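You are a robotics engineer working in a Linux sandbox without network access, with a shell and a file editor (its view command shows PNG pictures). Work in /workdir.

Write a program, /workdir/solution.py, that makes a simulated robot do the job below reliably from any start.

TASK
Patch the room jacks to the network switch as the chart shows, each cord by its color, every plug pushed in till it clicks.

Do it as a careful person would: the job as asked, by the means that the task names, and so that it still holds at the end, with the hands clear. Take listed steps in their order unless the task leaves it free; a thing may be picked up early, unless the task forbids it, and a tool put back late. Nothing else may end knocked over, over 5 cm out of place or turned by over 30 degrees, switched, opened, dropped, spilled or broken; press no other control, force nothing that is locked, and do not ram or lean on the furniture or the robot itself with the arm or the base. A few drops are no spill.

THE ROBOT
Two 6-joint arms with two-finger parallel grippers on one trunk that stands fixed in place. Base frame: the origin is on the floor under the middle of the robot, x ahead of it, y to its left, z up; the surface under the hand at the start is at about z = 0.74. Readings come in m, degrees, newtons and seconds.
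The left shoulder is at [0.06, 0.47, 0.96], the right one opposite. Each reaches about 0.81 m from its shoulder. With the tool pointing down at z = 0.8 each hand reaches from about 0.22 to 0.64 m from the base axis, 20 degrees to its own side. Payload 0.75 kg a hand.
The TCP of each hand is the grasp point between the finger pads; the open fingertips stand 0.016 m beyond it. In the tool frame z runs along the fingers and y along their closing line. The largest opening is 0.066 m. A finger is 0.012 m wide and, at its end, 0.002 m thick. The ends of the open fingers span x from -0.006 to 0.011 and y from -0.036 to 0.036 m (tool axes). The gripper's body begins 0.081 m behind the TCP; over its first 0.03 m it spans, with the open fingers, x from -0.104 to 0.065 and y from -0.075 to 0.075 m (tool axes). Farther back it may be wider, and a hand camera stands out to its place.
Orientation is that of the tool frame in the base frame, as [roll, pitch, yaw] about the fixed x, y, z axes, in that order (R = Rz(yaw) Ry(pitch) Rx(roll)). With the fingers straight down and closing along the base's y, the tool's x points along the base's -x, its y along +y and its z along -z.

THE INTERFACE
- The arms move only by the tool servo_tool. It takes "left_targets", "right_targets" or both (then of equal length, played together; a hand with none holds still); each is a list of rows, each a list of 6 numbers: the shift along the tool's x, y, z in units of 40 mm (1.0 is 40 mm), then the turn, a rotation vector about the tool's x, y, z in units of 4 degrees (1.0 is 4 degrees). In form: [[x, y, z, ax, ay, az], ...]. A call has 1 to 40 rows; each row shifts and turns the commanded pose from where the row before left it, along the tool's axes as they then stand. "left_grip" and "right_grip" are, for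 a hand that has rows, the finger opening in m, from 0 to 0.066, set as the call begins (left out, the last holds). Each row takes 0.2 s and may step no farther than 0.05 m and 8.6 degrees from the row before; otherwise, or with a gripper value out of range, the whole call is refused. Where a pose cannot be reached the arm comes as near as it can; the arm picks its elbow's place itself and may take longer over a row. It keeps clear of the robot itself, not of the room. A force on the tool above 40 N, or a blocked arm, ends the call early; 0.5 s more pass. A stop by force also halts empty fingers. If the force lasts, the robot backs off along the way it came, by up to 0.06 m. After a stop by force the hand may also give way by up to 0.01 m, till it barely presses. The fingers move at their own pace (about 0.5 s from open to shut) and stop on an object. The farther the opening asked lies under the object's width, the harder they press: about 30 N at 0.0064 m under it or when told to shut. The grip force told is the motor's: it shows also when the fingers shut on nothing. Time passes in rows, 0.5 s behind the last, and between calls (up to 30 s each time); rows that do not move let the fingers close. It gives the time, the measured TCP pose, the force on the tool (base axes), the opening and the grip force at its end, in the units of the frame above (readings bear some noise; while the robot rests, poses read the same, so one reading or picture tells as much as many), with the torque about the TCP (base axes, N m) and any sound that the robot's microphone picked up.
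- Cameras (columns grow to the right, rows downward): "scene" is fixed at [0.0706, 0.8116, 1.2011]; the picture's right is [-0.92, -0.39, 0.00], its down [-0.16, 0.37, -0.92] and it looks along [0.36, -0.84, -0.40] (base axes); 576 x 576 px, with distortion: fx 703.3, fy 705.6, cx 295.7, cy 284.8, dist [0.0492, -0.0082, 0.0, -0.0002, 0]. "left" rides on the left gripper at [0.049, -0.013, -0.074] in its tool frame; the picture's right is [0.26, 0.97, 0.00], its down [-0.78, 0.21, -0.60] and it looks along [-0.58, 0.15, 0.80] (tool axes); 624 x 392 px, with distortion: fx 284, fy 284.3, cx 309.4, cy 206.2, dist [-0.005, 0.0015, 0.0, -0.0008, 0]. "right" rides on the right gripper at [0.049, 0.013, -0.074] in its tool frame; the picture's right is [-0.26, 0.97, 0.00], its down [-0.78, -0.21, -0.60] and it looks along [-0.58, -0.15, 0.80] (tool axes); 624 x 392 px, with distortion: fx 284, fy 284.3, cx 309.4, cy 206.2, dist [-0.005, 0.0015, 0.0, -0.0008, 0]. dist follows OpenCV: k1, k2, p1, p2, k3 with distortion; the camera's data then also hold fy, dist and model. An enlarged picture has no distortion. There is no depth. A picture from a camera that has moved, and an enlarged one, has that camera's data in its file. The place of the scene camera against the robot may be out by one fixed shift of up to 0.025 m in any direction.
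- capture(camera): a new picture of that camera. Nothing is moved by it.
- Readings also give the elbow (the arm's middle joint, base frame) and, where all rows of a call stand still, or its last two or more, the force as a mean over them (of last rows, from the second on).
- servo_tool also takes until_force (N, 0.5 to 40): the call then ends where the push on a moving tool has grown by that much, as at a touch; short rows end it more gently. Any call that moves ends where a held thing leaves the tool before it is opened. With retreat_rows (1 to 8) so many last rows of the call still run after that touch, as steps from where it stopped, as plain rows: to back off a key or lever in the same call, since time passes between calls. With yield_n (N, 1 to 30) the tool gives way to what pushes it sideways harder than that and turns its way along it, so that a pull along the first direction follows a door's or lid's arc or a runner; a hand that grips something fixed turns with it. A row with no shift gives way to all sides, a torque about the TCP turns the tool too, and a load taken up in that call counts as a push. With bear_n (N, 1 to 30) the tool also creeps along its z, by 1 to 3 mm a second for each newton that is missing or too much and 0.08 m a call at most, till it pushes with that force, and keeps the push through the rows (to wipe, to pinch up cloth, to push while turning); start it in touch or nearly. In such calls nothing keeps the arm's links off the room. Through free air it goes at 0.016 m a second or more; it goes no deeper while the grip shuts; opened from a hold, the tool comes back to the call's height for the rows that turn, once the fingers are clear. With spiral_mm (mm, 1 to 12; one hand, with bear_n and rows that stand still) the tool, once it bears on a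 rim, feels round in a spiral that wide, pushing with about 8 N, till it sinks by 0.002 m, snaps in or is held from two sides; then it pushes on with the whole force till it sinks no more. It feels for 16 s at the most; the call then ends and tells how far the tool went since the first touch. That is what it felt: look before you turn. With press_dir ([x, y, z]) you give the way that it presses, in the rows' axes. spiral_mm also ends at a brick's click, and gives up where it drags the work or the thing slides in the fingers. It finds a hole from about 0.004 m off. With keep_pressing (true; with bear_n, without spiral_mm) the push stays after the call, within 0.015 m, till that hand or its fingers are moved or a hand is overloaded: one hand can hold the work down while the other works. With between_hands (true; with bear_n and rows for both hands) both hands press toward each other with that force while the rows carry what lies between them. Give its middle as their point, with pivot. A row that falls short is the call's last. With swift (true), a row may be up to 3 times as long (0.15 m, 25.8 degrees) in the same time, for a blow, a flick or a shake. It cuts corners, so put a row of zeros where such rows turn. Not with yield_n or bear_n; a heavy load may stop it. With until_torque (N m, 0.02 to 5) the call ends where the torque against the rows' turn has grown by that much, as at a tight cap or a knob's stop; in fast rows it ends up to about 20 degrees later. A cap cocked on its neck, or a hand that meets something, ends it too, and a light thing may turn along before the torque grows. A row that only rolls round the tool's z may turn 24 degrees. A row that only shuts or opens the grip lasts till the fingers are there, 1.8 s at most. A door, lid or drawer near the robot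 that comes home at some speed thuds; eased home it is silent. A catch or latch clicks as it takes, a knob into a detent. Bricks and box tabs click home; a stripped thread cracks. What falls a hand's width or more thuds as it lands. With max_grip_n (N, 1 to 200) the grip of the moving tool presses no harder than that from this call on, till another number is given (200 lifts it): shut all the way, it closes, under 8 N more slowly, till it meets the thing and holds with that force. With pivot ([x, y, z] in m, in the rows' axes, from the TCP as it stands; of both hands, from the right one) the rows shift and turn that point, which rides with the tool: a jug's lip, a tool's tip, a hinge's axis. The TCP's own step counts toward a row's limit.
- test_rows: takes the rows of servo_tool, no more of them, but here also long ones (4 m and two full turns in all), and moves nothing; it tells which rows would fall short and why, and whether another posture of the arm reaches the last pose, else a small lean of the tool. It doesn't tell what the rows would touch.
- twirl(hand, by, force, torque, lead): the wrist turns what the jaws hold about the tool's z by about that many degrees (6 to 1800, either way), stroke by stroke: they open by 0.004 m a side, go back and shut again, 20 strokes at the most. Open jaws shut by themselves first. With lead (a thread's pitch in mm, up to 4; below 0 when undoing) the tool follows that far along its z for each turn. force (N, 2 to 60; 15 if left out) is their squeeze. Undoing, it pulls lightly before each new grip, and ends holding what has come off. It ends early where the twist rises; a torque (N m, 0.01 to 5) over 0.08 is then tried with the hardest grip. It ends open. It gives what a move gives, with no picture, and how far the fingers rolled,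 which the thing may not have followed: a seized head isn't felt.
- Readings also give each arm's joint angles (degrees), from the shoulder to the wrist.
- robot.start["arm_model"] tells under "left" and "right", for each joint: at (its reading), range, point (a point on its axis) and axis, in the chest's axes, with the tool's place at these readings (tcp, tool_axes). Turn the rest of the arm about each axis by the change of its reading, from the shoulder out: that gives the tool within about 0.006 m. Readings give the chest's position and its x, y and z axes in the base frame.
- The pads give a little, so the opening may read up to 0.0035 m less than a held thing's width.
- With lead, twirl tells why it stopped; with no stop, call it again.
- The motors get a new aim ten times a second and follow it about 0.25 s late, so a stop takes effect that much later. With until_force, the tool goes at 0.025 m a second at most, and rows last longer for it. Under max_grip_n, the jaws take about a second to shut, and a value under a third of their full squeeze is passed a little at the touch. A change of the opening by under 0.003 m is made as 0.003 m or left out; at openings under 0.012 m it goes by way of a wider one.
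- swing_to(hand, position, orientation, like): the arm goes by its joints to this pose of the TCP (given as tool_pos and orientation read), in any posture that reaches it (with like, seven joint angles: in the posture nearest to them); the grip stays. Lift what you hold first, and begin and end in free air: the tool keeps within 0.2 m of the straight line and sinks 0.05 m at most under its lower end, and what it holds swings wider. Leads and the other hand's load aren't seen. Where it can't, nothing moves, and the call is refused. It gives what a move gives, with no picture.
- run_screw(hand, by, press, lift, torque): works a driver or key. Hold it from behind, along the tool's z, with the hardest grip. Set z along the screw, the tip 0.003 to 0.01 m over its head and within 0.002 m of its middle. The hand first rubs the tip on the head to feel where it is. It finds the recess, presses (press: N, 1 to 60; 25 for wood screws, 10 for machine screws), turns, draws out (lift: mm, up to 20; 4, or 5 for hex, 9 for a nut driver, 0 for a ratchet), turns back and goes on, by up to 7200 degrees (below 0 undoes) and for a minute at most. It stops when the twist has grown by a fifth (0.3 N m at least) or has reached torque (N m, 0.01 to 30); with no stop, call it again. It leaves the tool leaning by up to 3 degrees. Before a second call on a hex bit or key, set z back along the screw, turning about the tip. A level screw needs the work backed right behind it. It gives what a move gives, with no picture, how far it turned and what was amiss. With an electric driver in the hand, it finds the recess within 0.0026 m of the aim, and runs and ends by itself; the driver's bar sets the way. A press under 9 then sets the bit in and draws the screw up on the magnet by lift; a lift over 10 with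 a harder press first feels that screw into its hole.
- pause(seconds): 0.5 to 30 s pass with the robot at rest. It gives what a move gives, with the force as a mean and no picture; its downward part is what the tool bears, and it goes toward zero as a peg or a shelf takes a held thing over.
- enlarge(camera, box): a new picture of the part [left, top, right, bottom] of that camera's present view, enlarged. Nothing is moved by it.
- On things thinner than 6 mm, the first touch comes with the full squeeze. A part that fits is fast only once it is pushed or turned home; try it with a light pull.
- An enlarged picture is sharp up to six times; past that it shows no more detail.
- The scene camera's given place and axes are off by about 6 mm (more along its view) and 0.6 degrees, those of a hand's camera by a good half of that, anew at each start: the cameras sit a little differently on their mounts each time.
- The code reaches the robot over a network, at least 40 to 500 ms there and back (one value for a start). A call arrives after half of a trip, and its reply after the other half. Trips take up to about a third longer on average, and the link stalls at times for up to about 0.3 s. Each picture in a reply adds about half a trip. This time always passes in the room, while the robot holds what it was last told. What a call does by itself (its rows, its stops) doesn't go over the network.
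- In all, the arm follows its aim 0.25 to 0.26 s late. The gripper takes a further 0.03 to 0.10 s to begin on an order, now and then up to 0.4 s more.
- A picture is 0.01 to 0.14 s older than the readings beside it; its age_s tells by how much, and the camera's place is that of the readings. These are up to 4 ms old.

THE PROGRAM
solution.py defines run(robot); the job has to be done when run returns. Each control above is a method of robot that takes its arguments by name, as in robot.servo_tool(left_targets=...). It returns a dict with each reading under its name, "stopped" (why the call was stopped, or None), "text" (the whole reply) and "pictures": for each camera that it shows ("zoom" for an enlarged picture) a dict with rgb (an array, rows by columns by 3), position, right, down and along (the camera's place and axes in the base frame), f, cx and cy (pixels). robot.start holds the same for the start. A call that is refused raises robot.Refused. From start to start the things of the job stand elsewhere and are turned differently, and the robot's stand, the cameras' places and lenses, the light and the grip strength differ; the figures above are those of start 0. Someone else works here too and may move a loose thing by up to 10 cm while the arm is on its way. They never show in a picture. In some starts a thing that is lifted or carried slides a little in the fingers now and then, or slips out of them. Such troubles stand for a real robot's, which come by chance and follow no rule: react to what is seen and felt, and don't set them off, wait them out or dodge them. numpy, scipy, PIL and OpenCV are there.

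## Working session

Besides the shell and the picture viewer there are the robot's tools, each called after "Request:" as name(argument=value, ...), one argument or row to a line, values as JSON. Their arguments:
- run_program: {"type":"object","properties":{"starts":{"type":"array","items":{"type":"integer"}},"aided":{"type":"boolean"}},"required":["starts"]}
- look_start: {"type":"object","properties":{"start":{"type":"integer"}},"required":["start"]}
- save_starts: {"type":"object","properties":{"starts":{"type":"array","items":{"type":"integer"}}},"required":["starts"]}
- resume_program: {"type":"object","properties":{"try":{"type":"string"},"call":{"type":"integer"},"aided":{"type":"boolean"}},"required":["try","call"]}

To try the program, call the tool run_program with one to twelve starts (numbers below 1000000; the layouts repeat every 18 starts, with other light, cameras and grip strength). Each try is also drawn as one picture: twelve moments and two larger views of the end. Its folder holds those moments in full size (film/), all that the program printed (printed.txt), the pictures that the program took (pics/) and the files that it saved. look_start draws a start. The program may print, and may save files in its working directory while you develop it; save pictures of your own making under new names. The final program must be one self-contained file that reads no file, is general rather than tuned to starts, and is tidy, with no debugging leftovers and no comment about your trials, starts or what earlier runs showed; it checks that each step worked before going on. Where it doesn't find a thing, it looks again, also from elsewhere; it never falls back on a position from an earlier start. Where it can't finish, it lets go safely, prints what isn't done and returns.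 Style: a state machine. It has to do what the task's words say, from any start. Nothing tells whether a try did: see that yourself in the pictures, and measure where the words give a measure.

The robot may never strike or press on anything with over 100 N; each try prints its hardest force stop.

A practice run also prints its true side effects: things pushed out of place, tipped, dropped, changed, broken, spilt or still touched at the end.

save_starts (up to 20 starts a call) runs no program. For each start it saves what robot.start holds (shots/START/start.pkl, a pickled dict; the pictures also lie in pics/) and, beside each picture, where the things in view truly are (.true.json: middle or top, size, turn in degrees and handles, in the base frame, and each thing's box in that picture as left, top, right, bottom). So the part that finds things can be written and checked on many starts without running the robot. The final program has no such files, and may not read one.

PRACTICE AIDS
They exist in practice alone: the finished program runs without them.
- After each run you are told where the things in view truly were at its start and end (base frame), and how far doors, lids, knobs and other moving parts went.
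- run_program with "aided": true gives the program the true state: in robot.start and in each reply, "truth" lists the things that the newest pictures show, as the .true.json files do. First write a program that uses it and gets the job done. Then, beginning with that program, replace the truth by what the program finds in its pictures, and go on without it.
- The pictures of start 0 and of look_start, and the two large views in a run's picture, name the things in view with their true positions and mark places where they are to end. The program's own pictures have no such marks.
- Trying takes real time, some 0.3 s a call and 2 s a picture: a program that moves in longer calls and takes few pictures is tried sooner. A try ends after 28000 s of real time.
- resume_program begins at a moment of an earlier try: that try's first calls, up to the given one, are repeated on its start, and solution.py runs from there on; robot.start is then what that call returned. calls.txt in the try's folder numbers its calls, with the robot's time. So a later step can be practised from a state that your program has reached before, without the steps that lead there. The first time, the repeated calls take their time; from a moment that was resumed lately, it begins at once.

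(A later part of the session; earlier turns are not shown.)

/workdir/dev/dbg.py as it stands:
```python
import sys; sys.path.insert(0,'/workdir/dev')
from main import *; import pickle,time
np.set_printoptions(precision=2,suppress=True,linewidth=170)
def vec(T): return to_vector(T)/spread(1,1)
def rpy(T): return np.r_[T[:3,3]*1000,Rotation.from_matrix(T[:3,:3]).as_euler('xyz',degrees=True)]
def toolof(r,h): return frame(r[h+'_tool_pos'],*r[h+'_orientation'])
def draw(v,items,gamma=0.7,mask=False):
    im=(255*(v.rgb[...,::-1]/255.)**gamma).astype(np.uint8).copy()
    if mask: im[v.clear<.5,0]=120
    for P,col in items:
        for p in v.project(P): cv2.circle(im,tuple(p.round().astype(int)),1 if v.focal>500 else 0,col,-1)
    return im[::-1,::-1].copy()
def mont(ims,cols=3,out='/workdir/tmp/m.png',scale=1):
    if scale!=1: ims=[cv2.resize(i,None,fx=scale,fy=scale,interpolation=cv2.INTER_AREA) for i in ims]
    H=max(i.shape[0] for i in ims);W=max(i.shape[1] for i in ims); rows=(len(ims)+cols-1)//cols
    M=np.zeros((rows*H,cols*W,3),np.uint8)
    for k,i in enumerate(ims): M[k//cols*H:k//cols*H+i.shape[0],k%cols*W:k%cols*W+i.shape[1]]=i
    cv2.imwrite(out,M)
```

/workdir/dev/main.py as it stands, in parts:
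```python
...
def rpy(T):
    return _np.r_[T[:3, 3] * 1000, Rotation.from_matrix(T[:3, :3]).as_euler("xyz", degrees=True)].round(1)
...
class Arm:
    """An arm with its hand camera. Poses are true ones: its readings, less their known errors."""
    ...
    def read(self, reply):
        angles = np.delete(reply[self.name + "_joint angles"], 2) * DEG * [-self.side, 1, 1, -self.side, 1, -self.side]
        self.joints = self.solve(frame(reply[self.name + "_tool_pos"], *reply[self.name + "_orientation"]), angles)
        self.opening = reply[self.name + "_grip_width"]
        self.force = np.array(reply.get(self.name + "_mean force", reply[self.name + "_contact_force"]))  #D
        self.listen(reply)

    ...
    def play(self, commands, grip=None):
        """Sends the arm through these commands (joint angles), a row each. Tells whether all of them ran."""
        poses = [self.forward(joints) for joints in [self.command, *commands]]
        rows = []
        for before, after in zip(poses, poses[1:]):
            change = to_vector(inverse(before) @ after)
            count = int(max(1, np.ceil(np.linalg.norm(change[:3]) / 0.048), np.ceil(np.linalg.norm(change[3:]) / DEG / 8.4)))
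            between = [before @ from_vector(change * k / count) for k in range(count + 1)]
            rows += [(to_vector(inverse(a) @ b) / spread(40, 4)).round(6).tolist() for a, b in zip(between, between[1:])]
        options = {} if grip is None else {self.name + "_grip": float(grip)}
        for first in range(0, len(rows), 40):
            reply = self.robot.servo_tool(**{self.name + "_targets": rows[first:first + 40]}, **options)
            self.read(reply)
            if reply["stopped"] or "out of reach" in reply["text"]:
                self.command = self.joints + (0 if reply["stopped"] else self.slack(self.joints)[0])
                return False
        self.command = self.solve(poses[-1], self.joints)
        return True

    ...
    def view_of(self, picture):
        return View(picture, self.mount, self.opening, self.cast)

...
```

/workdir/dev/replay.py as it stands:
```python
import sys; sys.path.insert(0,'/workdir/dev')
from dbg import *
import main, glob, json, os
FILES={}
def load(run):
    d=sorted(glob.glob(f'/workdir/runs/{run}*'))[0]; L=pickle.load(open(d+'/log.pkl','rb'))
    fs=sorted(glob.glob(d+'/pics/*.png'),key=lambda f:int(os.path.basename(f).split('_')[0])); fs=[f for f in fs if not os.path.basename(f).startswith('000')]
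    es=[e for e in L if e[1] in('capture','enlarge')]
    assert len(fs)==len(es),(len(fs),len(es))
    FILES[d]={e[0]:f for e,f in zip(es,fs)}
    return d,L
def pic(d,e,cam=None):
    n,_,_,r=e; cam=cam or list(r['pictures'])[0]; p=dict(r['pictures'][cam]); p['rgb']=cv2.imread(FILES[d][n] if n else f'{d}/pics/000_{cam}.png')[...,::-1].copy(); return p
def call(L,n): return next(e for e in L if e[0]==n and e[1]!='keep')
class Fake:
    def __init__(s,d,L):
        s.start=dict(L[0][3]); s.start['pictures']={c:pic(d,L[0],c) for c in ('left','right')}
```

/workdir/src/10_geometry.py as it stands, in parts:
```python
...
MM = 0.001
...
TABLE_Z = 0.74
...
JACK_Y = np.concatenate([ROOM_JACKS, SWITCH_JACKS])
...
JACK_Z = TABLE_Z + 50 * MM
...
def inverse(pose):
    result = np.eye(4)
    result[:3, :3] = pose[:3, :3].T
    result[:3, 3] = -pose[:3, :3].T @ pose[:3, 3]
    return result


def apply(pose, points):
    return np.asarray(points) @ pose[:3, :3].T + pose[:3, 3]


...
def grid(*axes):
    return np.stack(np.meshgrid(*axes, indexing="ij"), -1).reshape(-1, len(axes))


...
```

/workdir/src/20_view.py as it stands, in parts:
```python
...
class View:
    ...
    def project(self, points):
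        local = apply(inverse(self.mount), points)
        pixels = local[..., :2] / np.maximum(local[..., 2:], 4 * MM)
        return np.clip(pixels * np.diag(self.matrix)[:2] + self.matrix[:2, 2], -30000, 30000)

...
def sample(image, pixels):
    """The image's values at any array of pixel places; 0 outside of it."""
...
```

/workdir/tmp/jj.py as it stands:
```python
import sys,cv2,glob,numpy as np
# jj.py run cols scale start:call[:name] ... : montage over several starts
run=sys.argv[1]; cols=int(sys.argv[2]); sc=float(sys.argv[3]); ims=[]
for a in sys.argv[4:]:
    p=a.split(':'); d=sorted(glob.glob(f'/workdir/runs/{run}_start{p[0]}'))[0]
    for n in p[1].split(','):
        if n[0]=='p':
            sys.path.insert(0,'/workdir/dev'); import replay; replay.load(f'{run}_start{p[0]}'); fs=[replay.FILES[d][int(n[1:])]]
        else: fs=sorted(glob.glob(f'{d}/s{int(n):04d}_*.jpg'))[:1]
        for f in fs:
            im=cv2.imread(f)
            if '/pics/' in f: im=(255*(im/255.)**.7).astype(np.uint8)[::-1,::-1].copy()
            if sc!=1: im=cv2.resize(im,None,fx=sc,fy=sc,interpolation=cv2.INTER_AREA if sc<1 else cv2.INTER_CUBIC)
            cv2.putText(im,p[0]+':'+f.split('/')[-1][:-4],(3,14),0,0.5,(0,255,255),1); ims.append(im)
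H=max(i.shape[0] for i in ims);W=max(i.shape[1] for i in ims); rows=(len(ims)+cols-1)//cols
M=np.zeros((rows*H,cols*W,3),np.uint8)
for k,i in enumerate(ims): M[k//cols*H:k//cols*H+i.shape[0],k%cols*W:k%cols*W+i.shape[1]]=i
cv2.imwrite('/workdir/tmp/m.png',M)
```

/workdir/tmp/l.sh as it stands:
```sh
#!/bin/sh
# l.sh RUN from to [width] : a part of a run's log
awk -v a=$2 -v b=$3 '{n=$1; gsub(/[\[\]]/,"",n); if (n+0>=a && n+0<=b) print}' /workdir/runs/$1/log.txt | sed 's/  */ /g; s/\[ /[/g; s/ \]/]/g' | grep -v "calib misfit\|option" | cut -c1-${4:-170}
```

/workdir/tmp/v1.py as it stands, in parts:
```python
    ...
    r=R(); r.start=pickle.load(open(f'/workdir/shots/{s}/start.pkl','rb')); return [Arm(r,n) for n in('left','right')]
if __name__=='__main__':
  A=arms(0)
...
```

View /workdir/tmp/m.png

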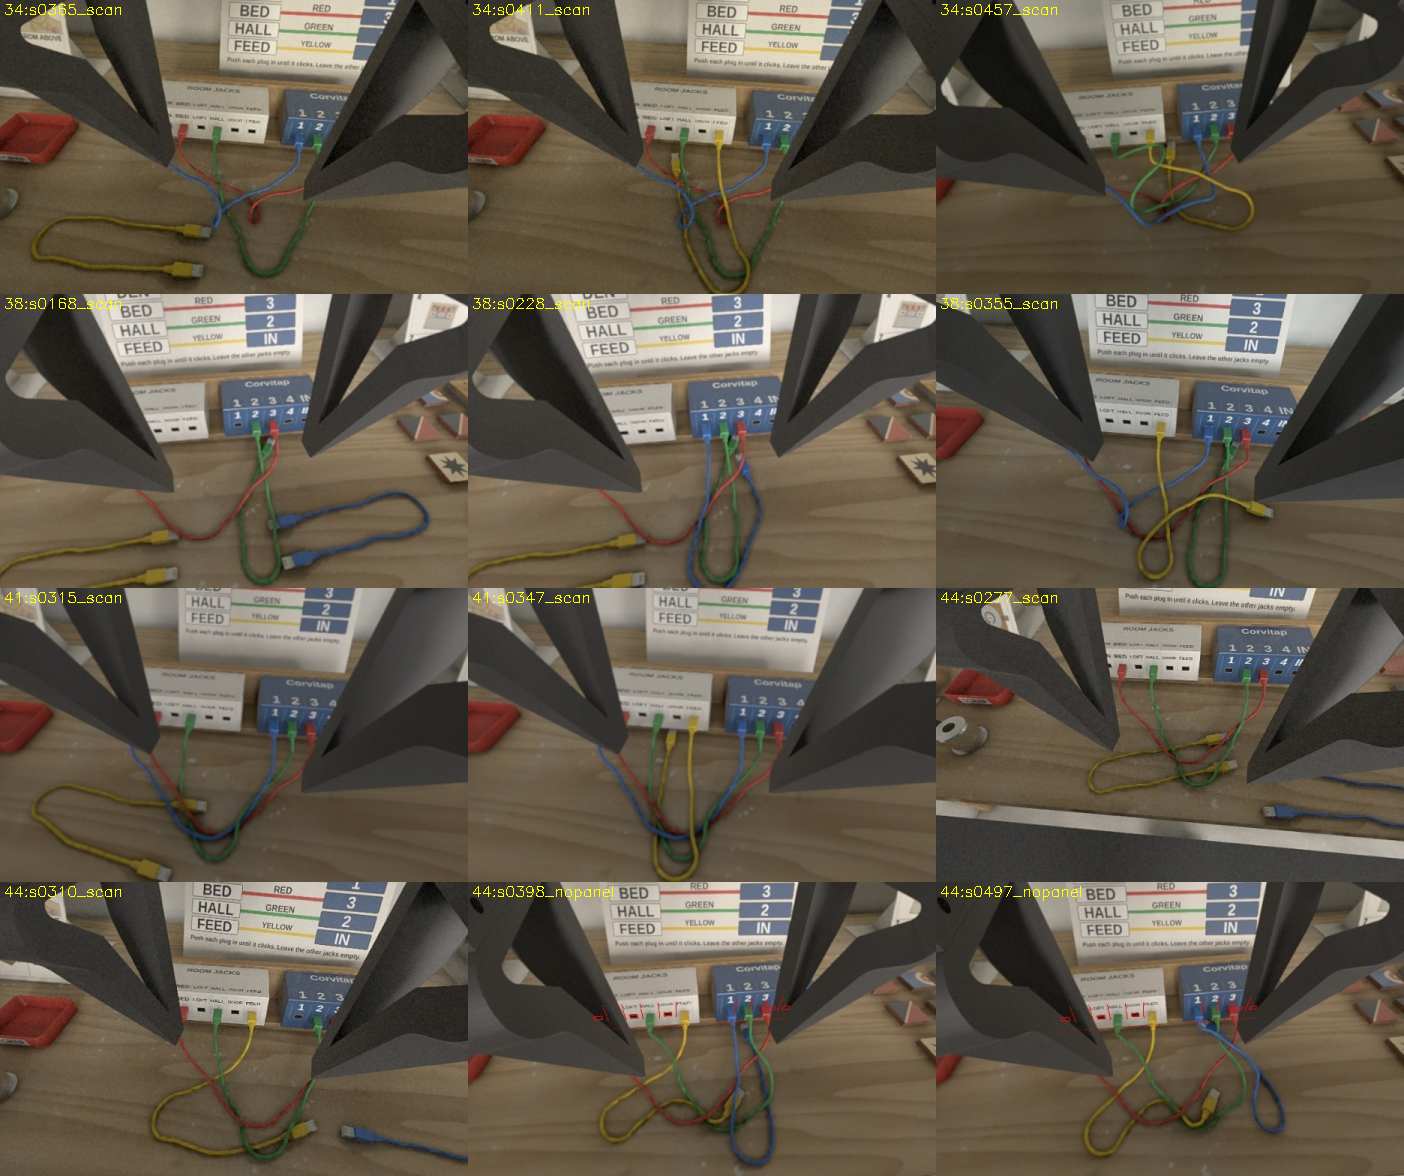

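```bash
cd /workdir && cat > tmp/p2.py <<'EOF'
import sys,re,glob,pickle; sys.path.insert(0,'/workdir/dev')
from replay import *
rows=[]
for d in sorted(glob.glob(f'/workdir/runs/{sys.argv[1]}*')):
    L=pickle.load(open(d+'/log.pkl','rb')); T=[(e[0],e[3]) for e in L if e[1]=='keep' and e[2]=='table']
    plans=[(int(m[1]),m[2],[float(x) for x in m[3].split()],int(m[4]),m[5]) for m in re.finditer(r'\[(\d+)\] PLAN \w+ (\w+) \[(.*?)\] jack (\d+) .*? rest (None|\[.*?\])',open(d+'/log.txt').read())]
    for (n0,t0),(n1,t1) in zip(T,T[1:]):
        ps=[p for p in plans if n0<=p[0]<n1]
        if not ps: continue
        n,c,p,j,rest=ps[-1]
        if c in t0[1].values() or (rest=='None' and j not in t1[1]): continue
        f=lambda t:[rpy(inverse(t[0])@q[1])[[0,1,5]] for q in t[2] if q[0]==c]
        a,b=f(t0),f(t1); p=np.array(p)[[0,1,5]]
        o=[q for q in a if np.linalg.norm(q[:2]-p[:2])>20]
        if not o: continue
        to=np.array([-1,JACK_Y[j]*1000,0]) if rest=='None' else np.array([float(x) for x in rest.strip('[]').split()])[[0,1,5]]
        if rest!='None' and len(b)==2: b.sort(key=lambda q:-np.linalg.norm(q[:2]-to[:2]))
        s=lambda q:'(%4.0f,%4.0f,%4.0f)'%tuple(q)
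        rows.append(('I' if rest=='None' else 'R','U' if p[0]>o[0][0] else 'L',c,f"{d[-2:]}:{n:3d} {s(p)}>{s(to)} other {s(o[0])}>{' '.join(map(s,b))}"))
for r in sorted(rows): print(*r)
EOF
python3 tmp/p2.py 027
```

```text
I L blue 34:278 (-194,-120,  72)>(  -1, -55,   0) other (-152,-140,  74)>( -81,-162, -40)
I L blue 38:169 (-208,-106,  98)>(  -1, -55,   0) other (-159, -96,  99)>( -51,-111,  11)
I L blue 39:803 (-192, 104, 108)>(  -1, -55,   0) other (-170, 109,  96)>(-169,  97, 101)
I L blue 43:325 (-196, -34,  98)>(  -1, -55,   0) other (-146, -48,  92)>( -55,  -1,  50)
I L blue 44:366 (-237,-111,  93)>(  -1, -55,   0) other (-172,-120,  84)>( -16, -85,   6)
I L yellow 34:366 (-210,  90, -88)>(  -1,  25,   0) other (-163,  86, -92)>( -38, 100,  14)
I L yellow 35:471 (-151,  34,-124)>(  -1,  25,   0) other ( -99,   1,-110)>( -64, -38, -74)
I L yellow 36:232 (-218,   4, -86)>(  -1,  25,   0) other (-158,   9, -80)>(-157,   9, -80)
I L yellow 37:317 (-216,   4, -88)>(  -1,  25,   0) other (-167,   4, -89)>(-172,   1,-134)
I L yellow 38:294 (-210,  56, -92)>(  -1,  25,   0) other (-162,  56, -87)>(-162,  56, -87)
I L yellow 39:211 (-214,  35,-100)>(  -1,  25,   0) other (-147,  19, -92)>( -41, -14, -49)
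I L yellow 41:316 (-219,  81,-100)>(  -1,  25,   0) other (-139,  52, -89)>(  -8,  66,   2)
I L yellow 42:333 (-214,   4, -85)>(  -1,  25,   0) other (-162,  11, -84)>(-163,  -3,-114)
I U blue 35:382 (-145, -76,  83)>(  -1, -55,   0) other (-172, -44,  75)>(-166, -23,  64)
I U blue 36:381 (-148, -60, 103)>(  -1, -55,   0) other (-174, -77,  90)>(-211,  -1, 101)
I U blue 37:228 (-141, -43,  91)>(  -1, -55,   0) other (-188, -44,  91)>(-189, -13,  84)
I U blue 40:402 (-157, -43, 109)>(  -1, -55,   0) other (-188, -66,  97)>(-224,   6, 107)
I U blue 41:248 (-146, -61,  98)>(  -1, -55,   0) other (-177,  -7,  83)>(-177,  -7,  83)
I U green 34: 66 ( -95,  -6, 110)>(  -1, -85,   0) other (-141, -22, 112)>(-132, -26,  87)
I U green 35:195 ( -75,-122,  11)>(  -1, -85,   0) other (-104, -83,  56)>( -46,  -7,  46)
I U green 37: 94 ( -65, -73,  43)>(  -1, -85,   0) other ( -99, -59,  65)>( -69,   9,  64)
I U green 38: 79 ( -64,-111, 110)>(  -1, -85,   0) other (-108,-126, 109)>( -20,-110, -31)
I U green 39:117 ( -75,  -9,  93)>(  -1, -85,   0) other (-122, -10,  88)>(-122, -10,  88)
I U green 40:129 ( -81, -54,  92)>(  -1, -85,   0) other (-100, -48,  82)>( -30, -48,  34)
I U green 41:135 ( -76,-112, 105)>(  -1, -85,   0) other (-123,-124, 105)>( -30, -69,  -7)
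I U green 42: 46 ( -52, -43,  82)>(  -1, -85,   0) other ( -96, -26,  77)>( -94, -27,  69)
I U green 43:292 ( -73,-180,  40)>(  -1, -85,   0) other (-117,-131,  90)>( -50, -15,  49)
I U green 44:174 ( -68,-145, 101)>(  -1, -85,   0) other (-116,-153, 100)>( -23, -54,  32)
I U red 34:126 ( -79,  99, -86)>(  -1, 145,   0) other (-125, 113,-110)>(-127,  41, -99)
I U red 35: 56 ( -33,  66, -77)>(  -1, 145,   0) other ( -79,  62, -78)>( -79,  62, -78)
I U red 36:125 ( -60,  90, -53)>(  -1, 145,   0) other ( -98,  70, -52)>( -77,  52, -37)
I U red 37:159 ( -87,  92,-114)>(  -1, 145,   0) other (-116,  96,-132)>( -82,  25, -90)
I U red 38: 43 ( -22,  13, -84)>(  -1, 145,   0) other ( -68,   8, -82)>( -78,  65, -64)
I U red 39: 48 ( -51,  81, -54)>(  -1, 145,   0) other ( -86,  66, -49)>(-109,  64, -55)
I U red 40: 46 ( -23, 105, -64)>(  -1, 145,   0) other ( -79,  83, -63)>( -72, 106,  -6)
I U red 41: 41 ( -66,  65, -95)>(  -1, 145,   0) other (-116,  67, -96)>(-114,  71, -88)
I U red 42:184 (-107,  88,-117)>(  -1, 145,   0) other (-130, 118,-138)>(-126,  40, -97)
I U red 43:176 ( -82, 103,-108)>(  -1, 145,   0) other (-119, 119,-134)>( -79,  28, -85)
I U red 44: 56 ( -72,  62, -76)>(  -1, 145,   0) other (-120,  52, -78)>(-109,  49, -56)
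I U red 45: 59 ( -43,  76, -68)>(  -1, 145,   0) other ( -84,  64, -72)>( -84,  69, -67)
I U yellow 40:275 ( -69, -14, -93)>(  -1,  25,   0) other (-103,  -1,-115)>(-145, -43,-109)
I U yellow 43: 54 ( -38, -22, -89)>(  -1,  25,   0) other ( -84, -23, -90)>( -32, -27, -26)
I U yellow 44:278 (-125, -40, -75)>(  -1,  25,   0) other (-172, -52, -74)>(-172, -52, -74)
R L blue 36:209 (-209, -83, 112)>(-175, -80,  87) other (-159, -62, 112)>(-159, -62, 112) (-174, -78,  90)
R L blue 39:416 (-261,  37, 144)>(-115, 180, 119) other (-237,  37, 135)>(-261,  37, 144) (-236,  39, 134)
R L blue 39:500 (-264,  66, 131)>(-175, 160, 106) other (-141, 140,  90)>(-144, 146, 102) (-164, 156,  84)
R L blue 39:674 (-196, 117, 113)>(-190,  40,  88) other (-181, 135, 100)>(-183,  83, 108)
R L green 36:468 (-176,  66, 115)>(-190,  20,  90) other ( -95,  44,  73)>( -98,  52,  75) (-186,  61, 127)
R L green 36:488 (-187,  61, 127)>(-160, 120,  77) other ( -98,  52,  75)>( -98,  52,  75) (-187,  61, 127)
R L green 36:516 (-189,  65, 129)>(-190,  20,  79) other ( -98,  52,  75)>( -98,  52,  75) (-189,  65, 129)
R L green 36:532 (-188,  64, 129)>(-190,  20,  79) other ( -98,  52,  75)>( -98,  52,  75) (-188,  64, 129)
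R U blue 39:476 (-239,  37, 135)>(-145, 140, 110) other (-261,  37, 144)>(-265,  66, 131) (-141, 140,  90)
R U green 35:148 ( -59,-138,  98)>(-100, -80,  48) other (-103,-145,  98)>( -75,-121,  11) (-104, -83,  56)
R U green 36:156 ( -14, -93,  52)>( -70, 120,  28) other ( -23, -53,  41)>( -21, -52, -25) ( -70, 124,  54)
R U green 36:353 ( -48, -17,  99)>(-160, 120,  74) other (-112, -59, 137)>(-136,  18,  75) (-170,  77, 108)
R U green 36:449 (-131,  49,  82)>(-100,  40,  82) other (-175,  66, 115)>(-176,  66, 115) ( -95,  44,  73)
R U green 37: 74 ( -26, -78,  83)>(-100, -60,  58) other ( -72, -72,  83)>( -65, -73,  43) ( -99, -59,  65)
R U green 43:124 ( -52,-179,  66)>( -85,-100,  66) other ( -85,-161,  63)>( -90,-156,  57) (-117,-109,  94)
R U red 34:104 ( -29,  89, -82)>(-115, 120, -82) other ( -78,  87, -82)>( -79,  99, -86) (-125, 113,-110)
R U red 37: 54 ( -49,  53,-119)>(-115, 100,-119) other ( -89,  76,-119)>( -86,  91,-114) (-116,  96,-132)
R U red 42:138 ( -74,  55,-115)>(-130, 120,-115) other (-116,  74,-115)>(-107,  88,-117) (-130, 118,-138)
R U red 43:150 ( -44,  85,-120)>(-115, 120,-120) other ( -84, 109,-120)>( -82, 103,-108) (-119, 119,-134)
R U yellow 40:254 ( -25,  -6, -98)>(-100,  -0, -98) other ( -64,  -7, -92)>( -69, -14, -93) (-103,  -1,-115)
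```

```bash
cd /workdir && for s in 42 36 39 43; do ls runs/027_start$s | grep scan | sed 's/s0*//; s/_scan.jpg//' | tr '\n' ' ' | cut -c1-330; echo; done; tmp/l.sh 027_start42 22 46 | grep "plug\|panel "
```

```text
38 78 111 113 115 118 120 122 125 129 131 134 136 138 157 161 163 166 168 170 173 175 177 180 182 184 215 218 220 223 225 227 230 232 234 237 239 241 272 275 277 280 282 284 287 289 291 294 296 298 308 310 312 315 317 319 322 324 326 329 331 333 378 381 383 386 388 390 393 395 397 400 402 404 421 424 426 429 431 433 436 438 440 

46 123 155 174 206 228 232 263 276 293 314 348 371 375 377 380 414 448 467 484 504 528 544 

40 79 115 148 181 186 189 192 194 196 199 201 204 207 209 211 243 246 249 252 254 257 260 262 280 283 286 289 291 308 310 313 316 318 334 337 340 343 345 361 364 367 370 372 375 378 380 396 399 402 405 407 410 413 415 429 432 435 438 440 443 446 448 464 467 470 473 475 495 499 518 539 543 576 580 582 585 587 589 592 595 597 600 

42 50 52 84 87 89 120 122 124 143 148 150 169 173 175 206 209 211 244 246 248 264 266 268 286 289 291 323 357 375 392 407 423 442 464 469 474 479 484 489 494 499 504 506 511 536 542 564 596 615 634 651 670 689 708 727 

[22] panel right 0.6 107
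[24] panel right 0.56 198
[26] panel right 0.68 225
[27] panel right 0.78 263
[29] panel right 0.69 210
[31] panel right 0.68 172
[34] panel left 1.0 406
[38] panel left 0.93 466
[39] plug blue [-207.9 -108.7 -40.5 -1.1 -1.2 115.5] 0.83 0.92
[40] plug blue [-176.6 -106.1 -43.7 0.3 2.9 121.2] 0.9 0.89
[41] plug red [-69.3 58.1 -39.1 0.9 -3.1 -114.8] 0.8 0.88
[42] plug red [-112.4 76.8 -40.8 3.1 -2.9 -114.1] 0.9 0.85
[43] plug green [-52.3 -42.9 -41.9 -8.8 -0.1 82.4] 0.84 0.85
[44] plug green [-95.9 -25.7 -43.9 -6.1 -0.4 76.9] 0.78 0.84
[45] plug yellow [-162.5 10.6 -43.7 0.8 0.6 -84.6] 0.9 0.93
[46] plug yellow [-210.2 6.1 -42.8 0.7 0.5 -84.6] 0.95 0.94
```

```bash
cd /workdir && python3 tmp/jj.py 027 3 0.75 42:38,78,111,118 39:40,211,243,345,499 43:323,357,464
```

```text
(no output)
```

View /workdir/tmp/m.png

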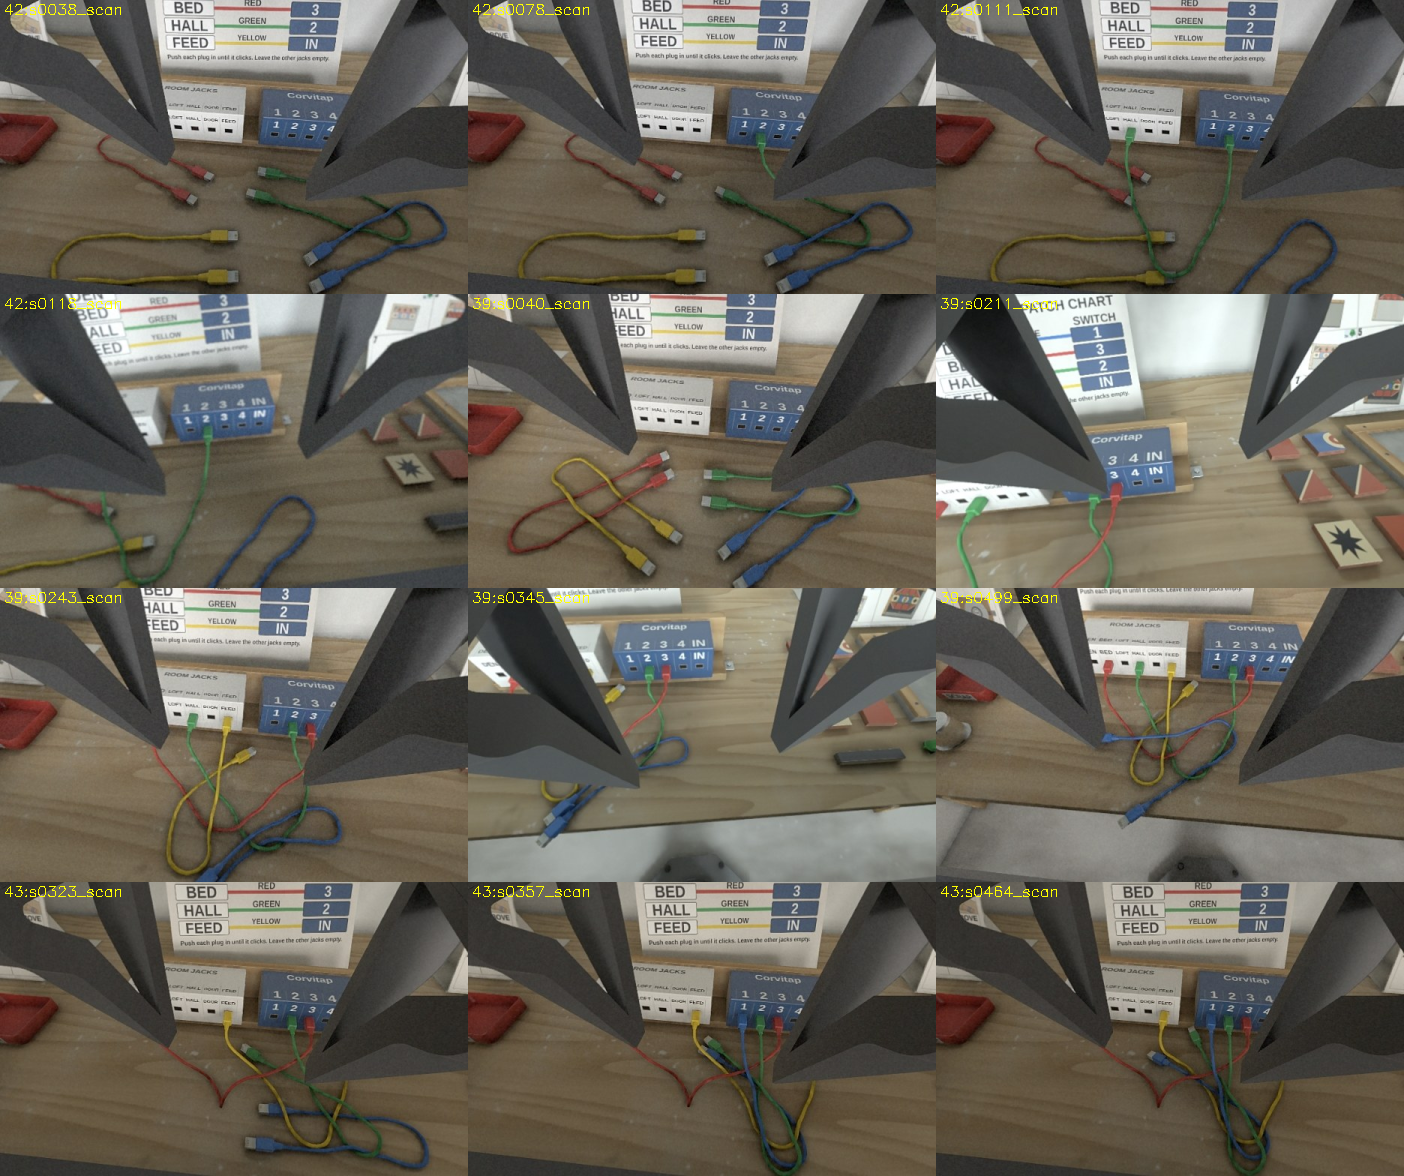

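```bash
cd /workdir && cat > tmp/p3.py <<'EOF'
import sys,re,glob,pickle; sys.path.insert(0,'/workdir/dev')
from replay import *
def topview(d,L,n,errs,panel,sc=0.62):
    F=Fake(d,L); e=call(L,n); h=e[2]['camera']; a=Arm(F,h); a.read([x for x in L if x[0]<e[0] and x[1]=='servo_tool'][-1][3]); a.errors=errs[h=='right']
    v=a.view_of(pic(d,e)); xs=np.arange(.01,-.29,-MM/sc); ys=np.arange(.37,-.37,-MM/sc)
    px=v.project(apply(inverse(a.pose)@panel,grid(xs,ys,[TABLE_Z+.003-JACK_Z]))).reshape(len(xs),len(ys),2)
    return sample(v.rgb,px)[...,::-1].copy(),sample(v.clear,px)>.99
if __name__=='__main__':
    ims={}
    for d in sorted(glob.glob('/workdir/runs/02[67]*'))[::-1]:
        s=int(d[-2:])
        if s%18 in ims: continue
        d,L=load(d.split('/')[-1]); T=[e for e in L if e[1]=='keep' and e[2]=='table']
        if not T: continue
        ns=[int(f.split('/')[-1][1:5]) for f in sorted(glob.glob(d+'/s*_scan.jpg'))]; ns=[n for n in ns if n<=T[0][0]]
        im=None
        for n in ns[::-1]:
            i,c=topview(d,L,n,T[0][3][4],T[0][3][0]); im=i if im is None else np.where(c[...,None],i,im)
        im=(255*(im/255.)**.7).astype(np.uint8); cv2.putText(im,f'{s%18} ({s})',(3,14),0,0.5,(0,255,255),1); ims[s%18]=im
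    mont([ims[k] for k in sorted(ims)],3)
EOF
python3 tmp/p3.py
```

```text
(no output)
```

View /workdir/tmp/m.png

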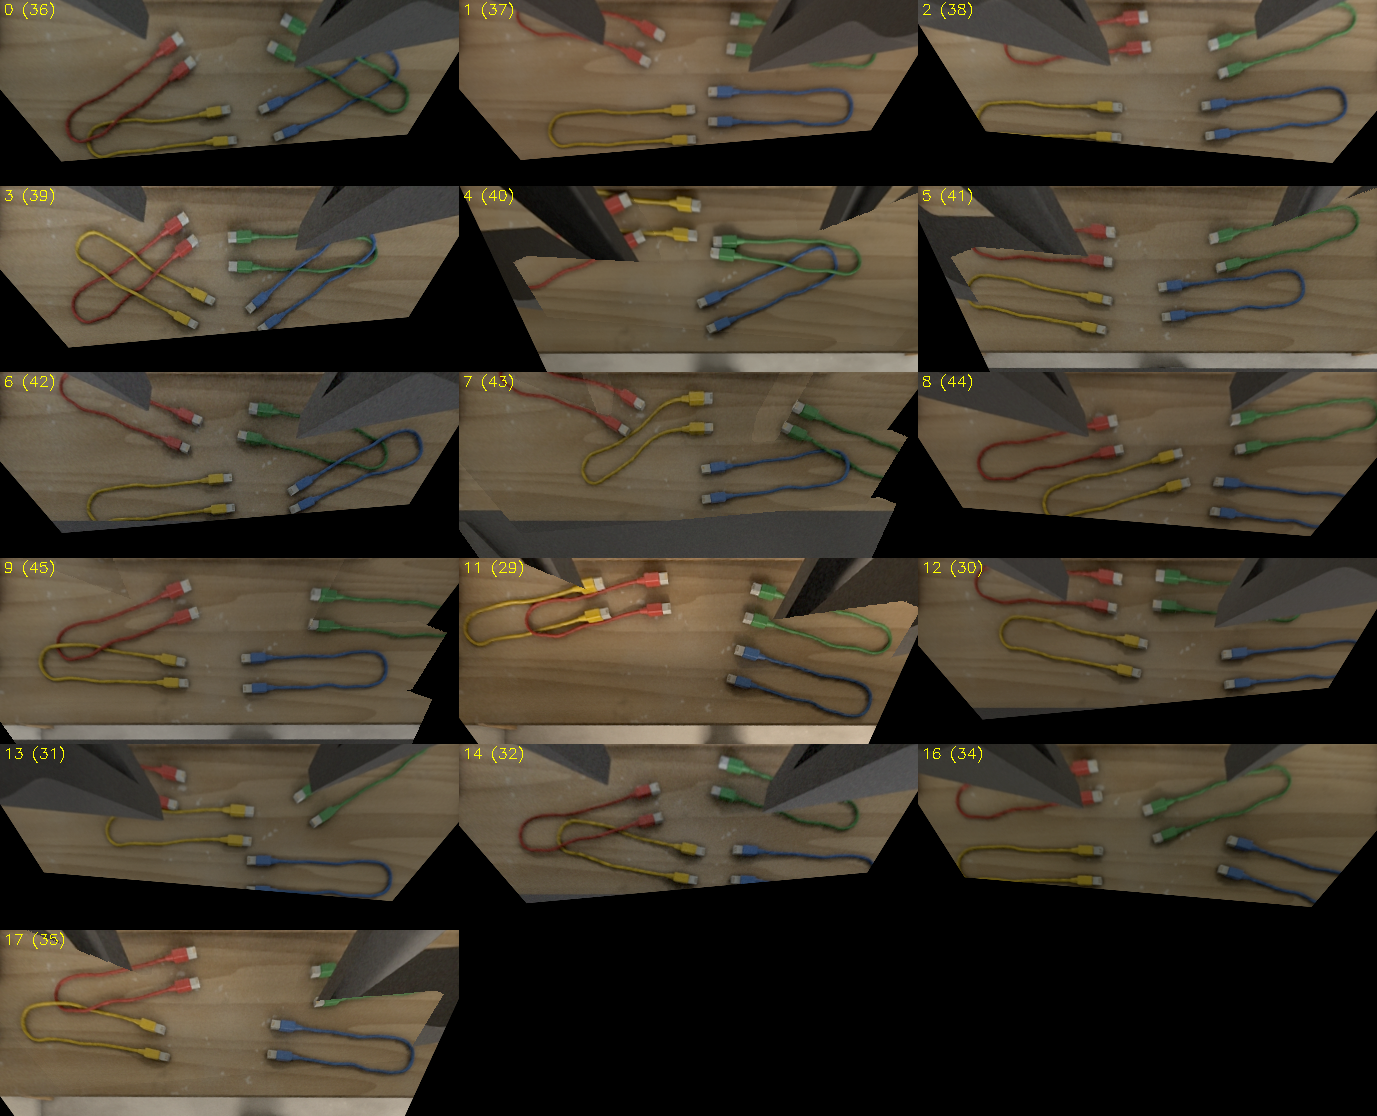

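```bash
cd /workdir && tmp/l.sh 027_start34 412 452 150 | grep -v "STATE\|^\[4[34].\] p" | head -40; python3 tmp/jj.py 027 4 0.55 34:414,415,426,437 44:412,424,427,433 36:467,470,487,507 38:338,344,p356,355
```

```text
[412] plug yellow [-37.5 99.7 -41. -0.7 -0.5 14.] 0.96 0.98
[412] PLAN right yellow [-37.5 99.7 -43.6 0. 0. 14.] jack 10 grasp [8. -32. 0.] 20 rest None -1.7
[413] travel left miss [-2.5 -0.1 5.] lag [-0.1 -1.02 -0.16 0.04 0.59 -0.4] [-2. 0. -2.]
[414] travel right miss [-0.6 -0.3 -2.8] lag [0.05 0.25 0.05 -0.04 0.01 0.28] [4. 8. 0.]
[415] sight plug [0.2 1.6 -0.9 -0.6 -3.3 -0.2] 0.94 0.98 0.02259189213003705
[416] way in [0.02, 0.14, 0.2, 0.25, 0.39, 0.56, 0.67, 0.75, 0.8, 0.78, 0.73] 0 False
[417] travel right miss [1. -1.6 0.1] lag [-0.27 -0.23 0.35 0.45 -0.27 -0.55] [-4. -7. -1.]
[418] sight plug [-2.7 1.1 1.2 -0.7 1.5 0.2] 0.96 0.97 0.02096427453030345
[419] travel right miss [0.7 1.4 1.] lag [0.07 0.17 -0.46 -0.26 0.21 0.25] [3. 7. -2.]
[420] sight plug [-1.4 0.2 0.3 2.4 0.4 0.2] 0.96 0.83 0.054307046954456324
[421] travel right miss [0.5 -2. -0.7] lag [-0.08 -0.15 0.44 -0.34 -0.08 0.48] [-2. -3. -1.]
[422] sight plug [0.7 -0.1 -0.5 -0.7 0.7 0.1] 0.89 0.69 0.07510451005220493
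[423] travel right miss [0.2 0.5 1.] lag [0.01 -0.06 -0.03 -0.06 -0.05 0.15] [-2. -4. -1.]
[423] landed [-0.8 0.6 -0.6 -0.1 -0.1 0.1] [-2.3 -4.2 -0.9]
[424] closed 0.0132 [-1.1 1.2 -1.3 -0.3 -0.2 -0.1] [3.22 7.49 -0.02]
[425] travel right miss [-1.7 0.6 -4.7] lag [0.1 0.54 -0.23 0.4 -0.03 -0.28] [-3. -5. -4.]
[426] held [-2.1 -0.2 0.2 1.3 -0.7 0.8] 0.54 0.08006818525672578
[427] !! ['stopped in row 17 (right hand): the force on the tool passed its limit at 40 N (the readings are from after the stop); the commanded pose i
[427] SETBACK carry the right arm's move was cut short
[429] travel right miss [0.7 1. 1.5] lag [-0. -0.01 -0.36 0.43 0.26 -0.34] [-4. -3. -4.]
[430] !! ['stopped in row 22 (right hand): the force on the tool passed its limit at 40 N (the readings are from after the stop); the commanded pose i
[431] travel right miss [12.8 -0.2 27.8] lag [-0.97 -2.42 -0.33 -0.1 1. -0.62] [2. 1. 0.]
[433] travel right miss [11.9 -5.4 16.7] lag [-1.04 -1.46 -0.25 -0.31 1.1 -0.48] [5. 8. -5.]
[435] travel right miss [-4.1 2.6 5.2] lag [0.44 -0.64 0.26 -0.01 -0.26 0.34] [-0. -6. -4.]
[436] travel right miss [-1. 0.5 1.7] lag [0.05 -0.23 0.05 0.2 -0.11 -0.44] [2. 1. -1.]
[439] travel right miss [-0.4 1.5 -0.5] lag [0.18 0.04 0.02 -0.16 -0.41 0.15] [2. 4. -2.]
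[442] travel right miss [-1.5 0.3 3.3] lag [0.11 -0.25 -0.24 0.17 0.35 0.15] [3. 6. 1.]
[444] PLAN right yellow [-10.8 -5. -43.6 0. 0. 3.] jack 10 grasp [-16. -38. 0.] 20 rest None -3.4
[445] travel right miss [-0.3 -1.2 -1.2] lag [-0.02 -0.17 0.56 -0.02 -0.23 0.02] [-8. -18. -4.]
[446] sight plug [-3.6 -0.6 4.9 1. -2.1 -0.5] 0.85 0.9 0.04997474552793682
[447] way in [0.06, 0.35, 0.48, 0.58, 0.68, 0.59, 0.41, 0.35, 0.33, 0.34, 0.44] 0 True
[448] travel right miss [2. 0. -0.2] lag [-0.16 0.2 -0.32 -0.1 0.03 0.08] [2. 4. -2.]
[449] sight plug [8.9 6.6 2.7 -3.2 0. 6.5] 0.32 0.41 0.0009154538293572071
[450] travel right miss [-4.1 4.5 4.2] lag [0.52 -0.46 -0.07 0.33 0.06 -0.53] [-7. -8. 4.]
[451] sight plug [-0.3 3. -1.9 -10.8 0.6 0.1] 0.84 0.81 0.06226890161783369
[452] !! ['stopped in row 8 (right hand): the force on the tool passed its limit at 40 N (the readings are from after the stop); the commanded pose is
[452] SETBACK take the right arm's move was cut short
```

View /workdir/tmp/m.png

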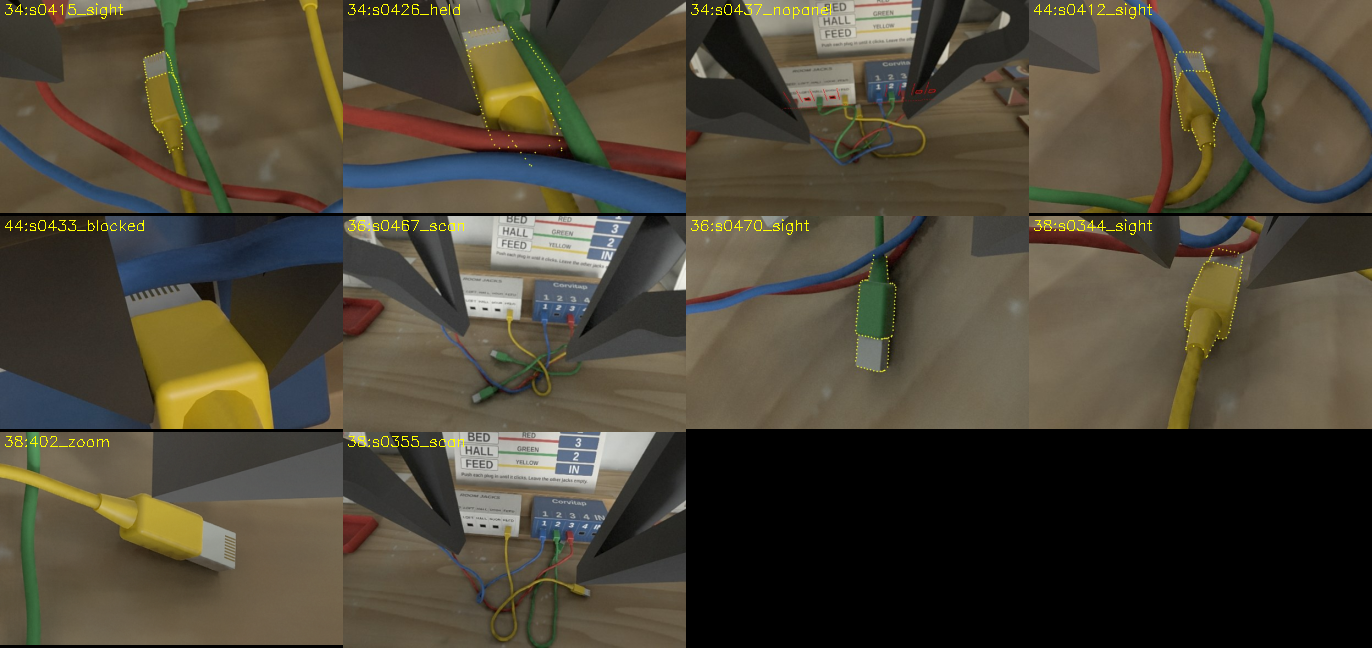

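```bash
cd /workdir && for d in runs/027_start*; do grep -B9 "came down on\|missed the plug\|SETBACK take.*cut short" $d/log.txt | grep "sight plug\|landed\|closed\|SETBACK" | sed "s/  */ /g; s/\[ /[/g; s/ \]/]/g" | awk -v d=${d#runs/027_start} '/sight plug/{s=$1" "$(NF-2)"/"$(NF-1)} /landed/{l=$3" "$4" "$5} /closed/{c=$3} /SETBACK/{print d, s, "| landed", l, "|", c, $NF; c=""; l=""}'; done; python3 tmp/jj.py 027 4 0.55 36:286,477 39:273,301,327,354,614,648,731,779 41:180 42:414 43:258,368,386,644
```

```text
34 [451] 0.84/0.81 | landed  |  short
36 [286] 0.17/0.3 | landed [-0.8 -0. 0.1 | 0.0 plug
36 [477] 0.41/0.39 | landed [-3.6 -0.6 -0.4 | 0.0022 plug
36 [497] 0.73/0.42 | landed [-4. 1.5 -0.4 | 0.0022 plug
39 [273] 0.48/0.49 | landed [1.4 -0.9 0.5 | 0.0 plug
39 [301] 0.96/0.84 | landed [-1.3 -3. -6.4 | 0.0 plug
39 [328] 0.96/0.87 | landed [-1.8 -1.4 -8.9 |  something
39 [355] 0.77/0.81 | landed [1.7 1.2 -13.2 |  something
39 [390] 0.75/0.86 | landed [2. 1.4 -9.8 |  something
39 [423] 0.8/0.71 | landed  |  short
39 [458] 0.77/0.81 | landed [0.6 1.6 -8.9 |  something
39 [614] 0.87/0.79 | landed [-0.3 -1.3 -13.3 |  something
39 [648] 0.74/0.74 | landed [0.3 1.5 -1.3 | 0.0058 plug
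39 [731] 0.91/0.79 | landed [1.5 -1. -3. | 0.0052 plug
39 [779] 0.9/0.85 | landed [3.1 -1.3 -10.8 |  something
41 [180] 0.86/1.0 | landed [-4.4 -4.3 -8. |  something
42 [301] 0.97/1.0 | landed  |  short
42 [414] 0.87/0.67 | landed [0.4 2.9 -3.4 | 0.0 plug
43 [258] 0.67/1.0 | landed [-0.9 -1.4 -5.8 |  something
43 [368] 0.94/1.0 | landed [0.9 -1.5 -0.9 | 0.0 plug
43 [386] 0.82/0.99 | landed [2.2 -6.2 -3.5 |  something
43 [401] 0.96/0.99 | landed [1.2 -5.1 -4.4 |  something
43 [416] 0.56/0.99 | landed [2. -3.8 -2. | 0.0 plug
43 [644] 0.9/0.94 | landed [-2.7 -2.6 -2.3 | 0.0 plug
44 [50] 0.83/0.99 | landed  |  short
```

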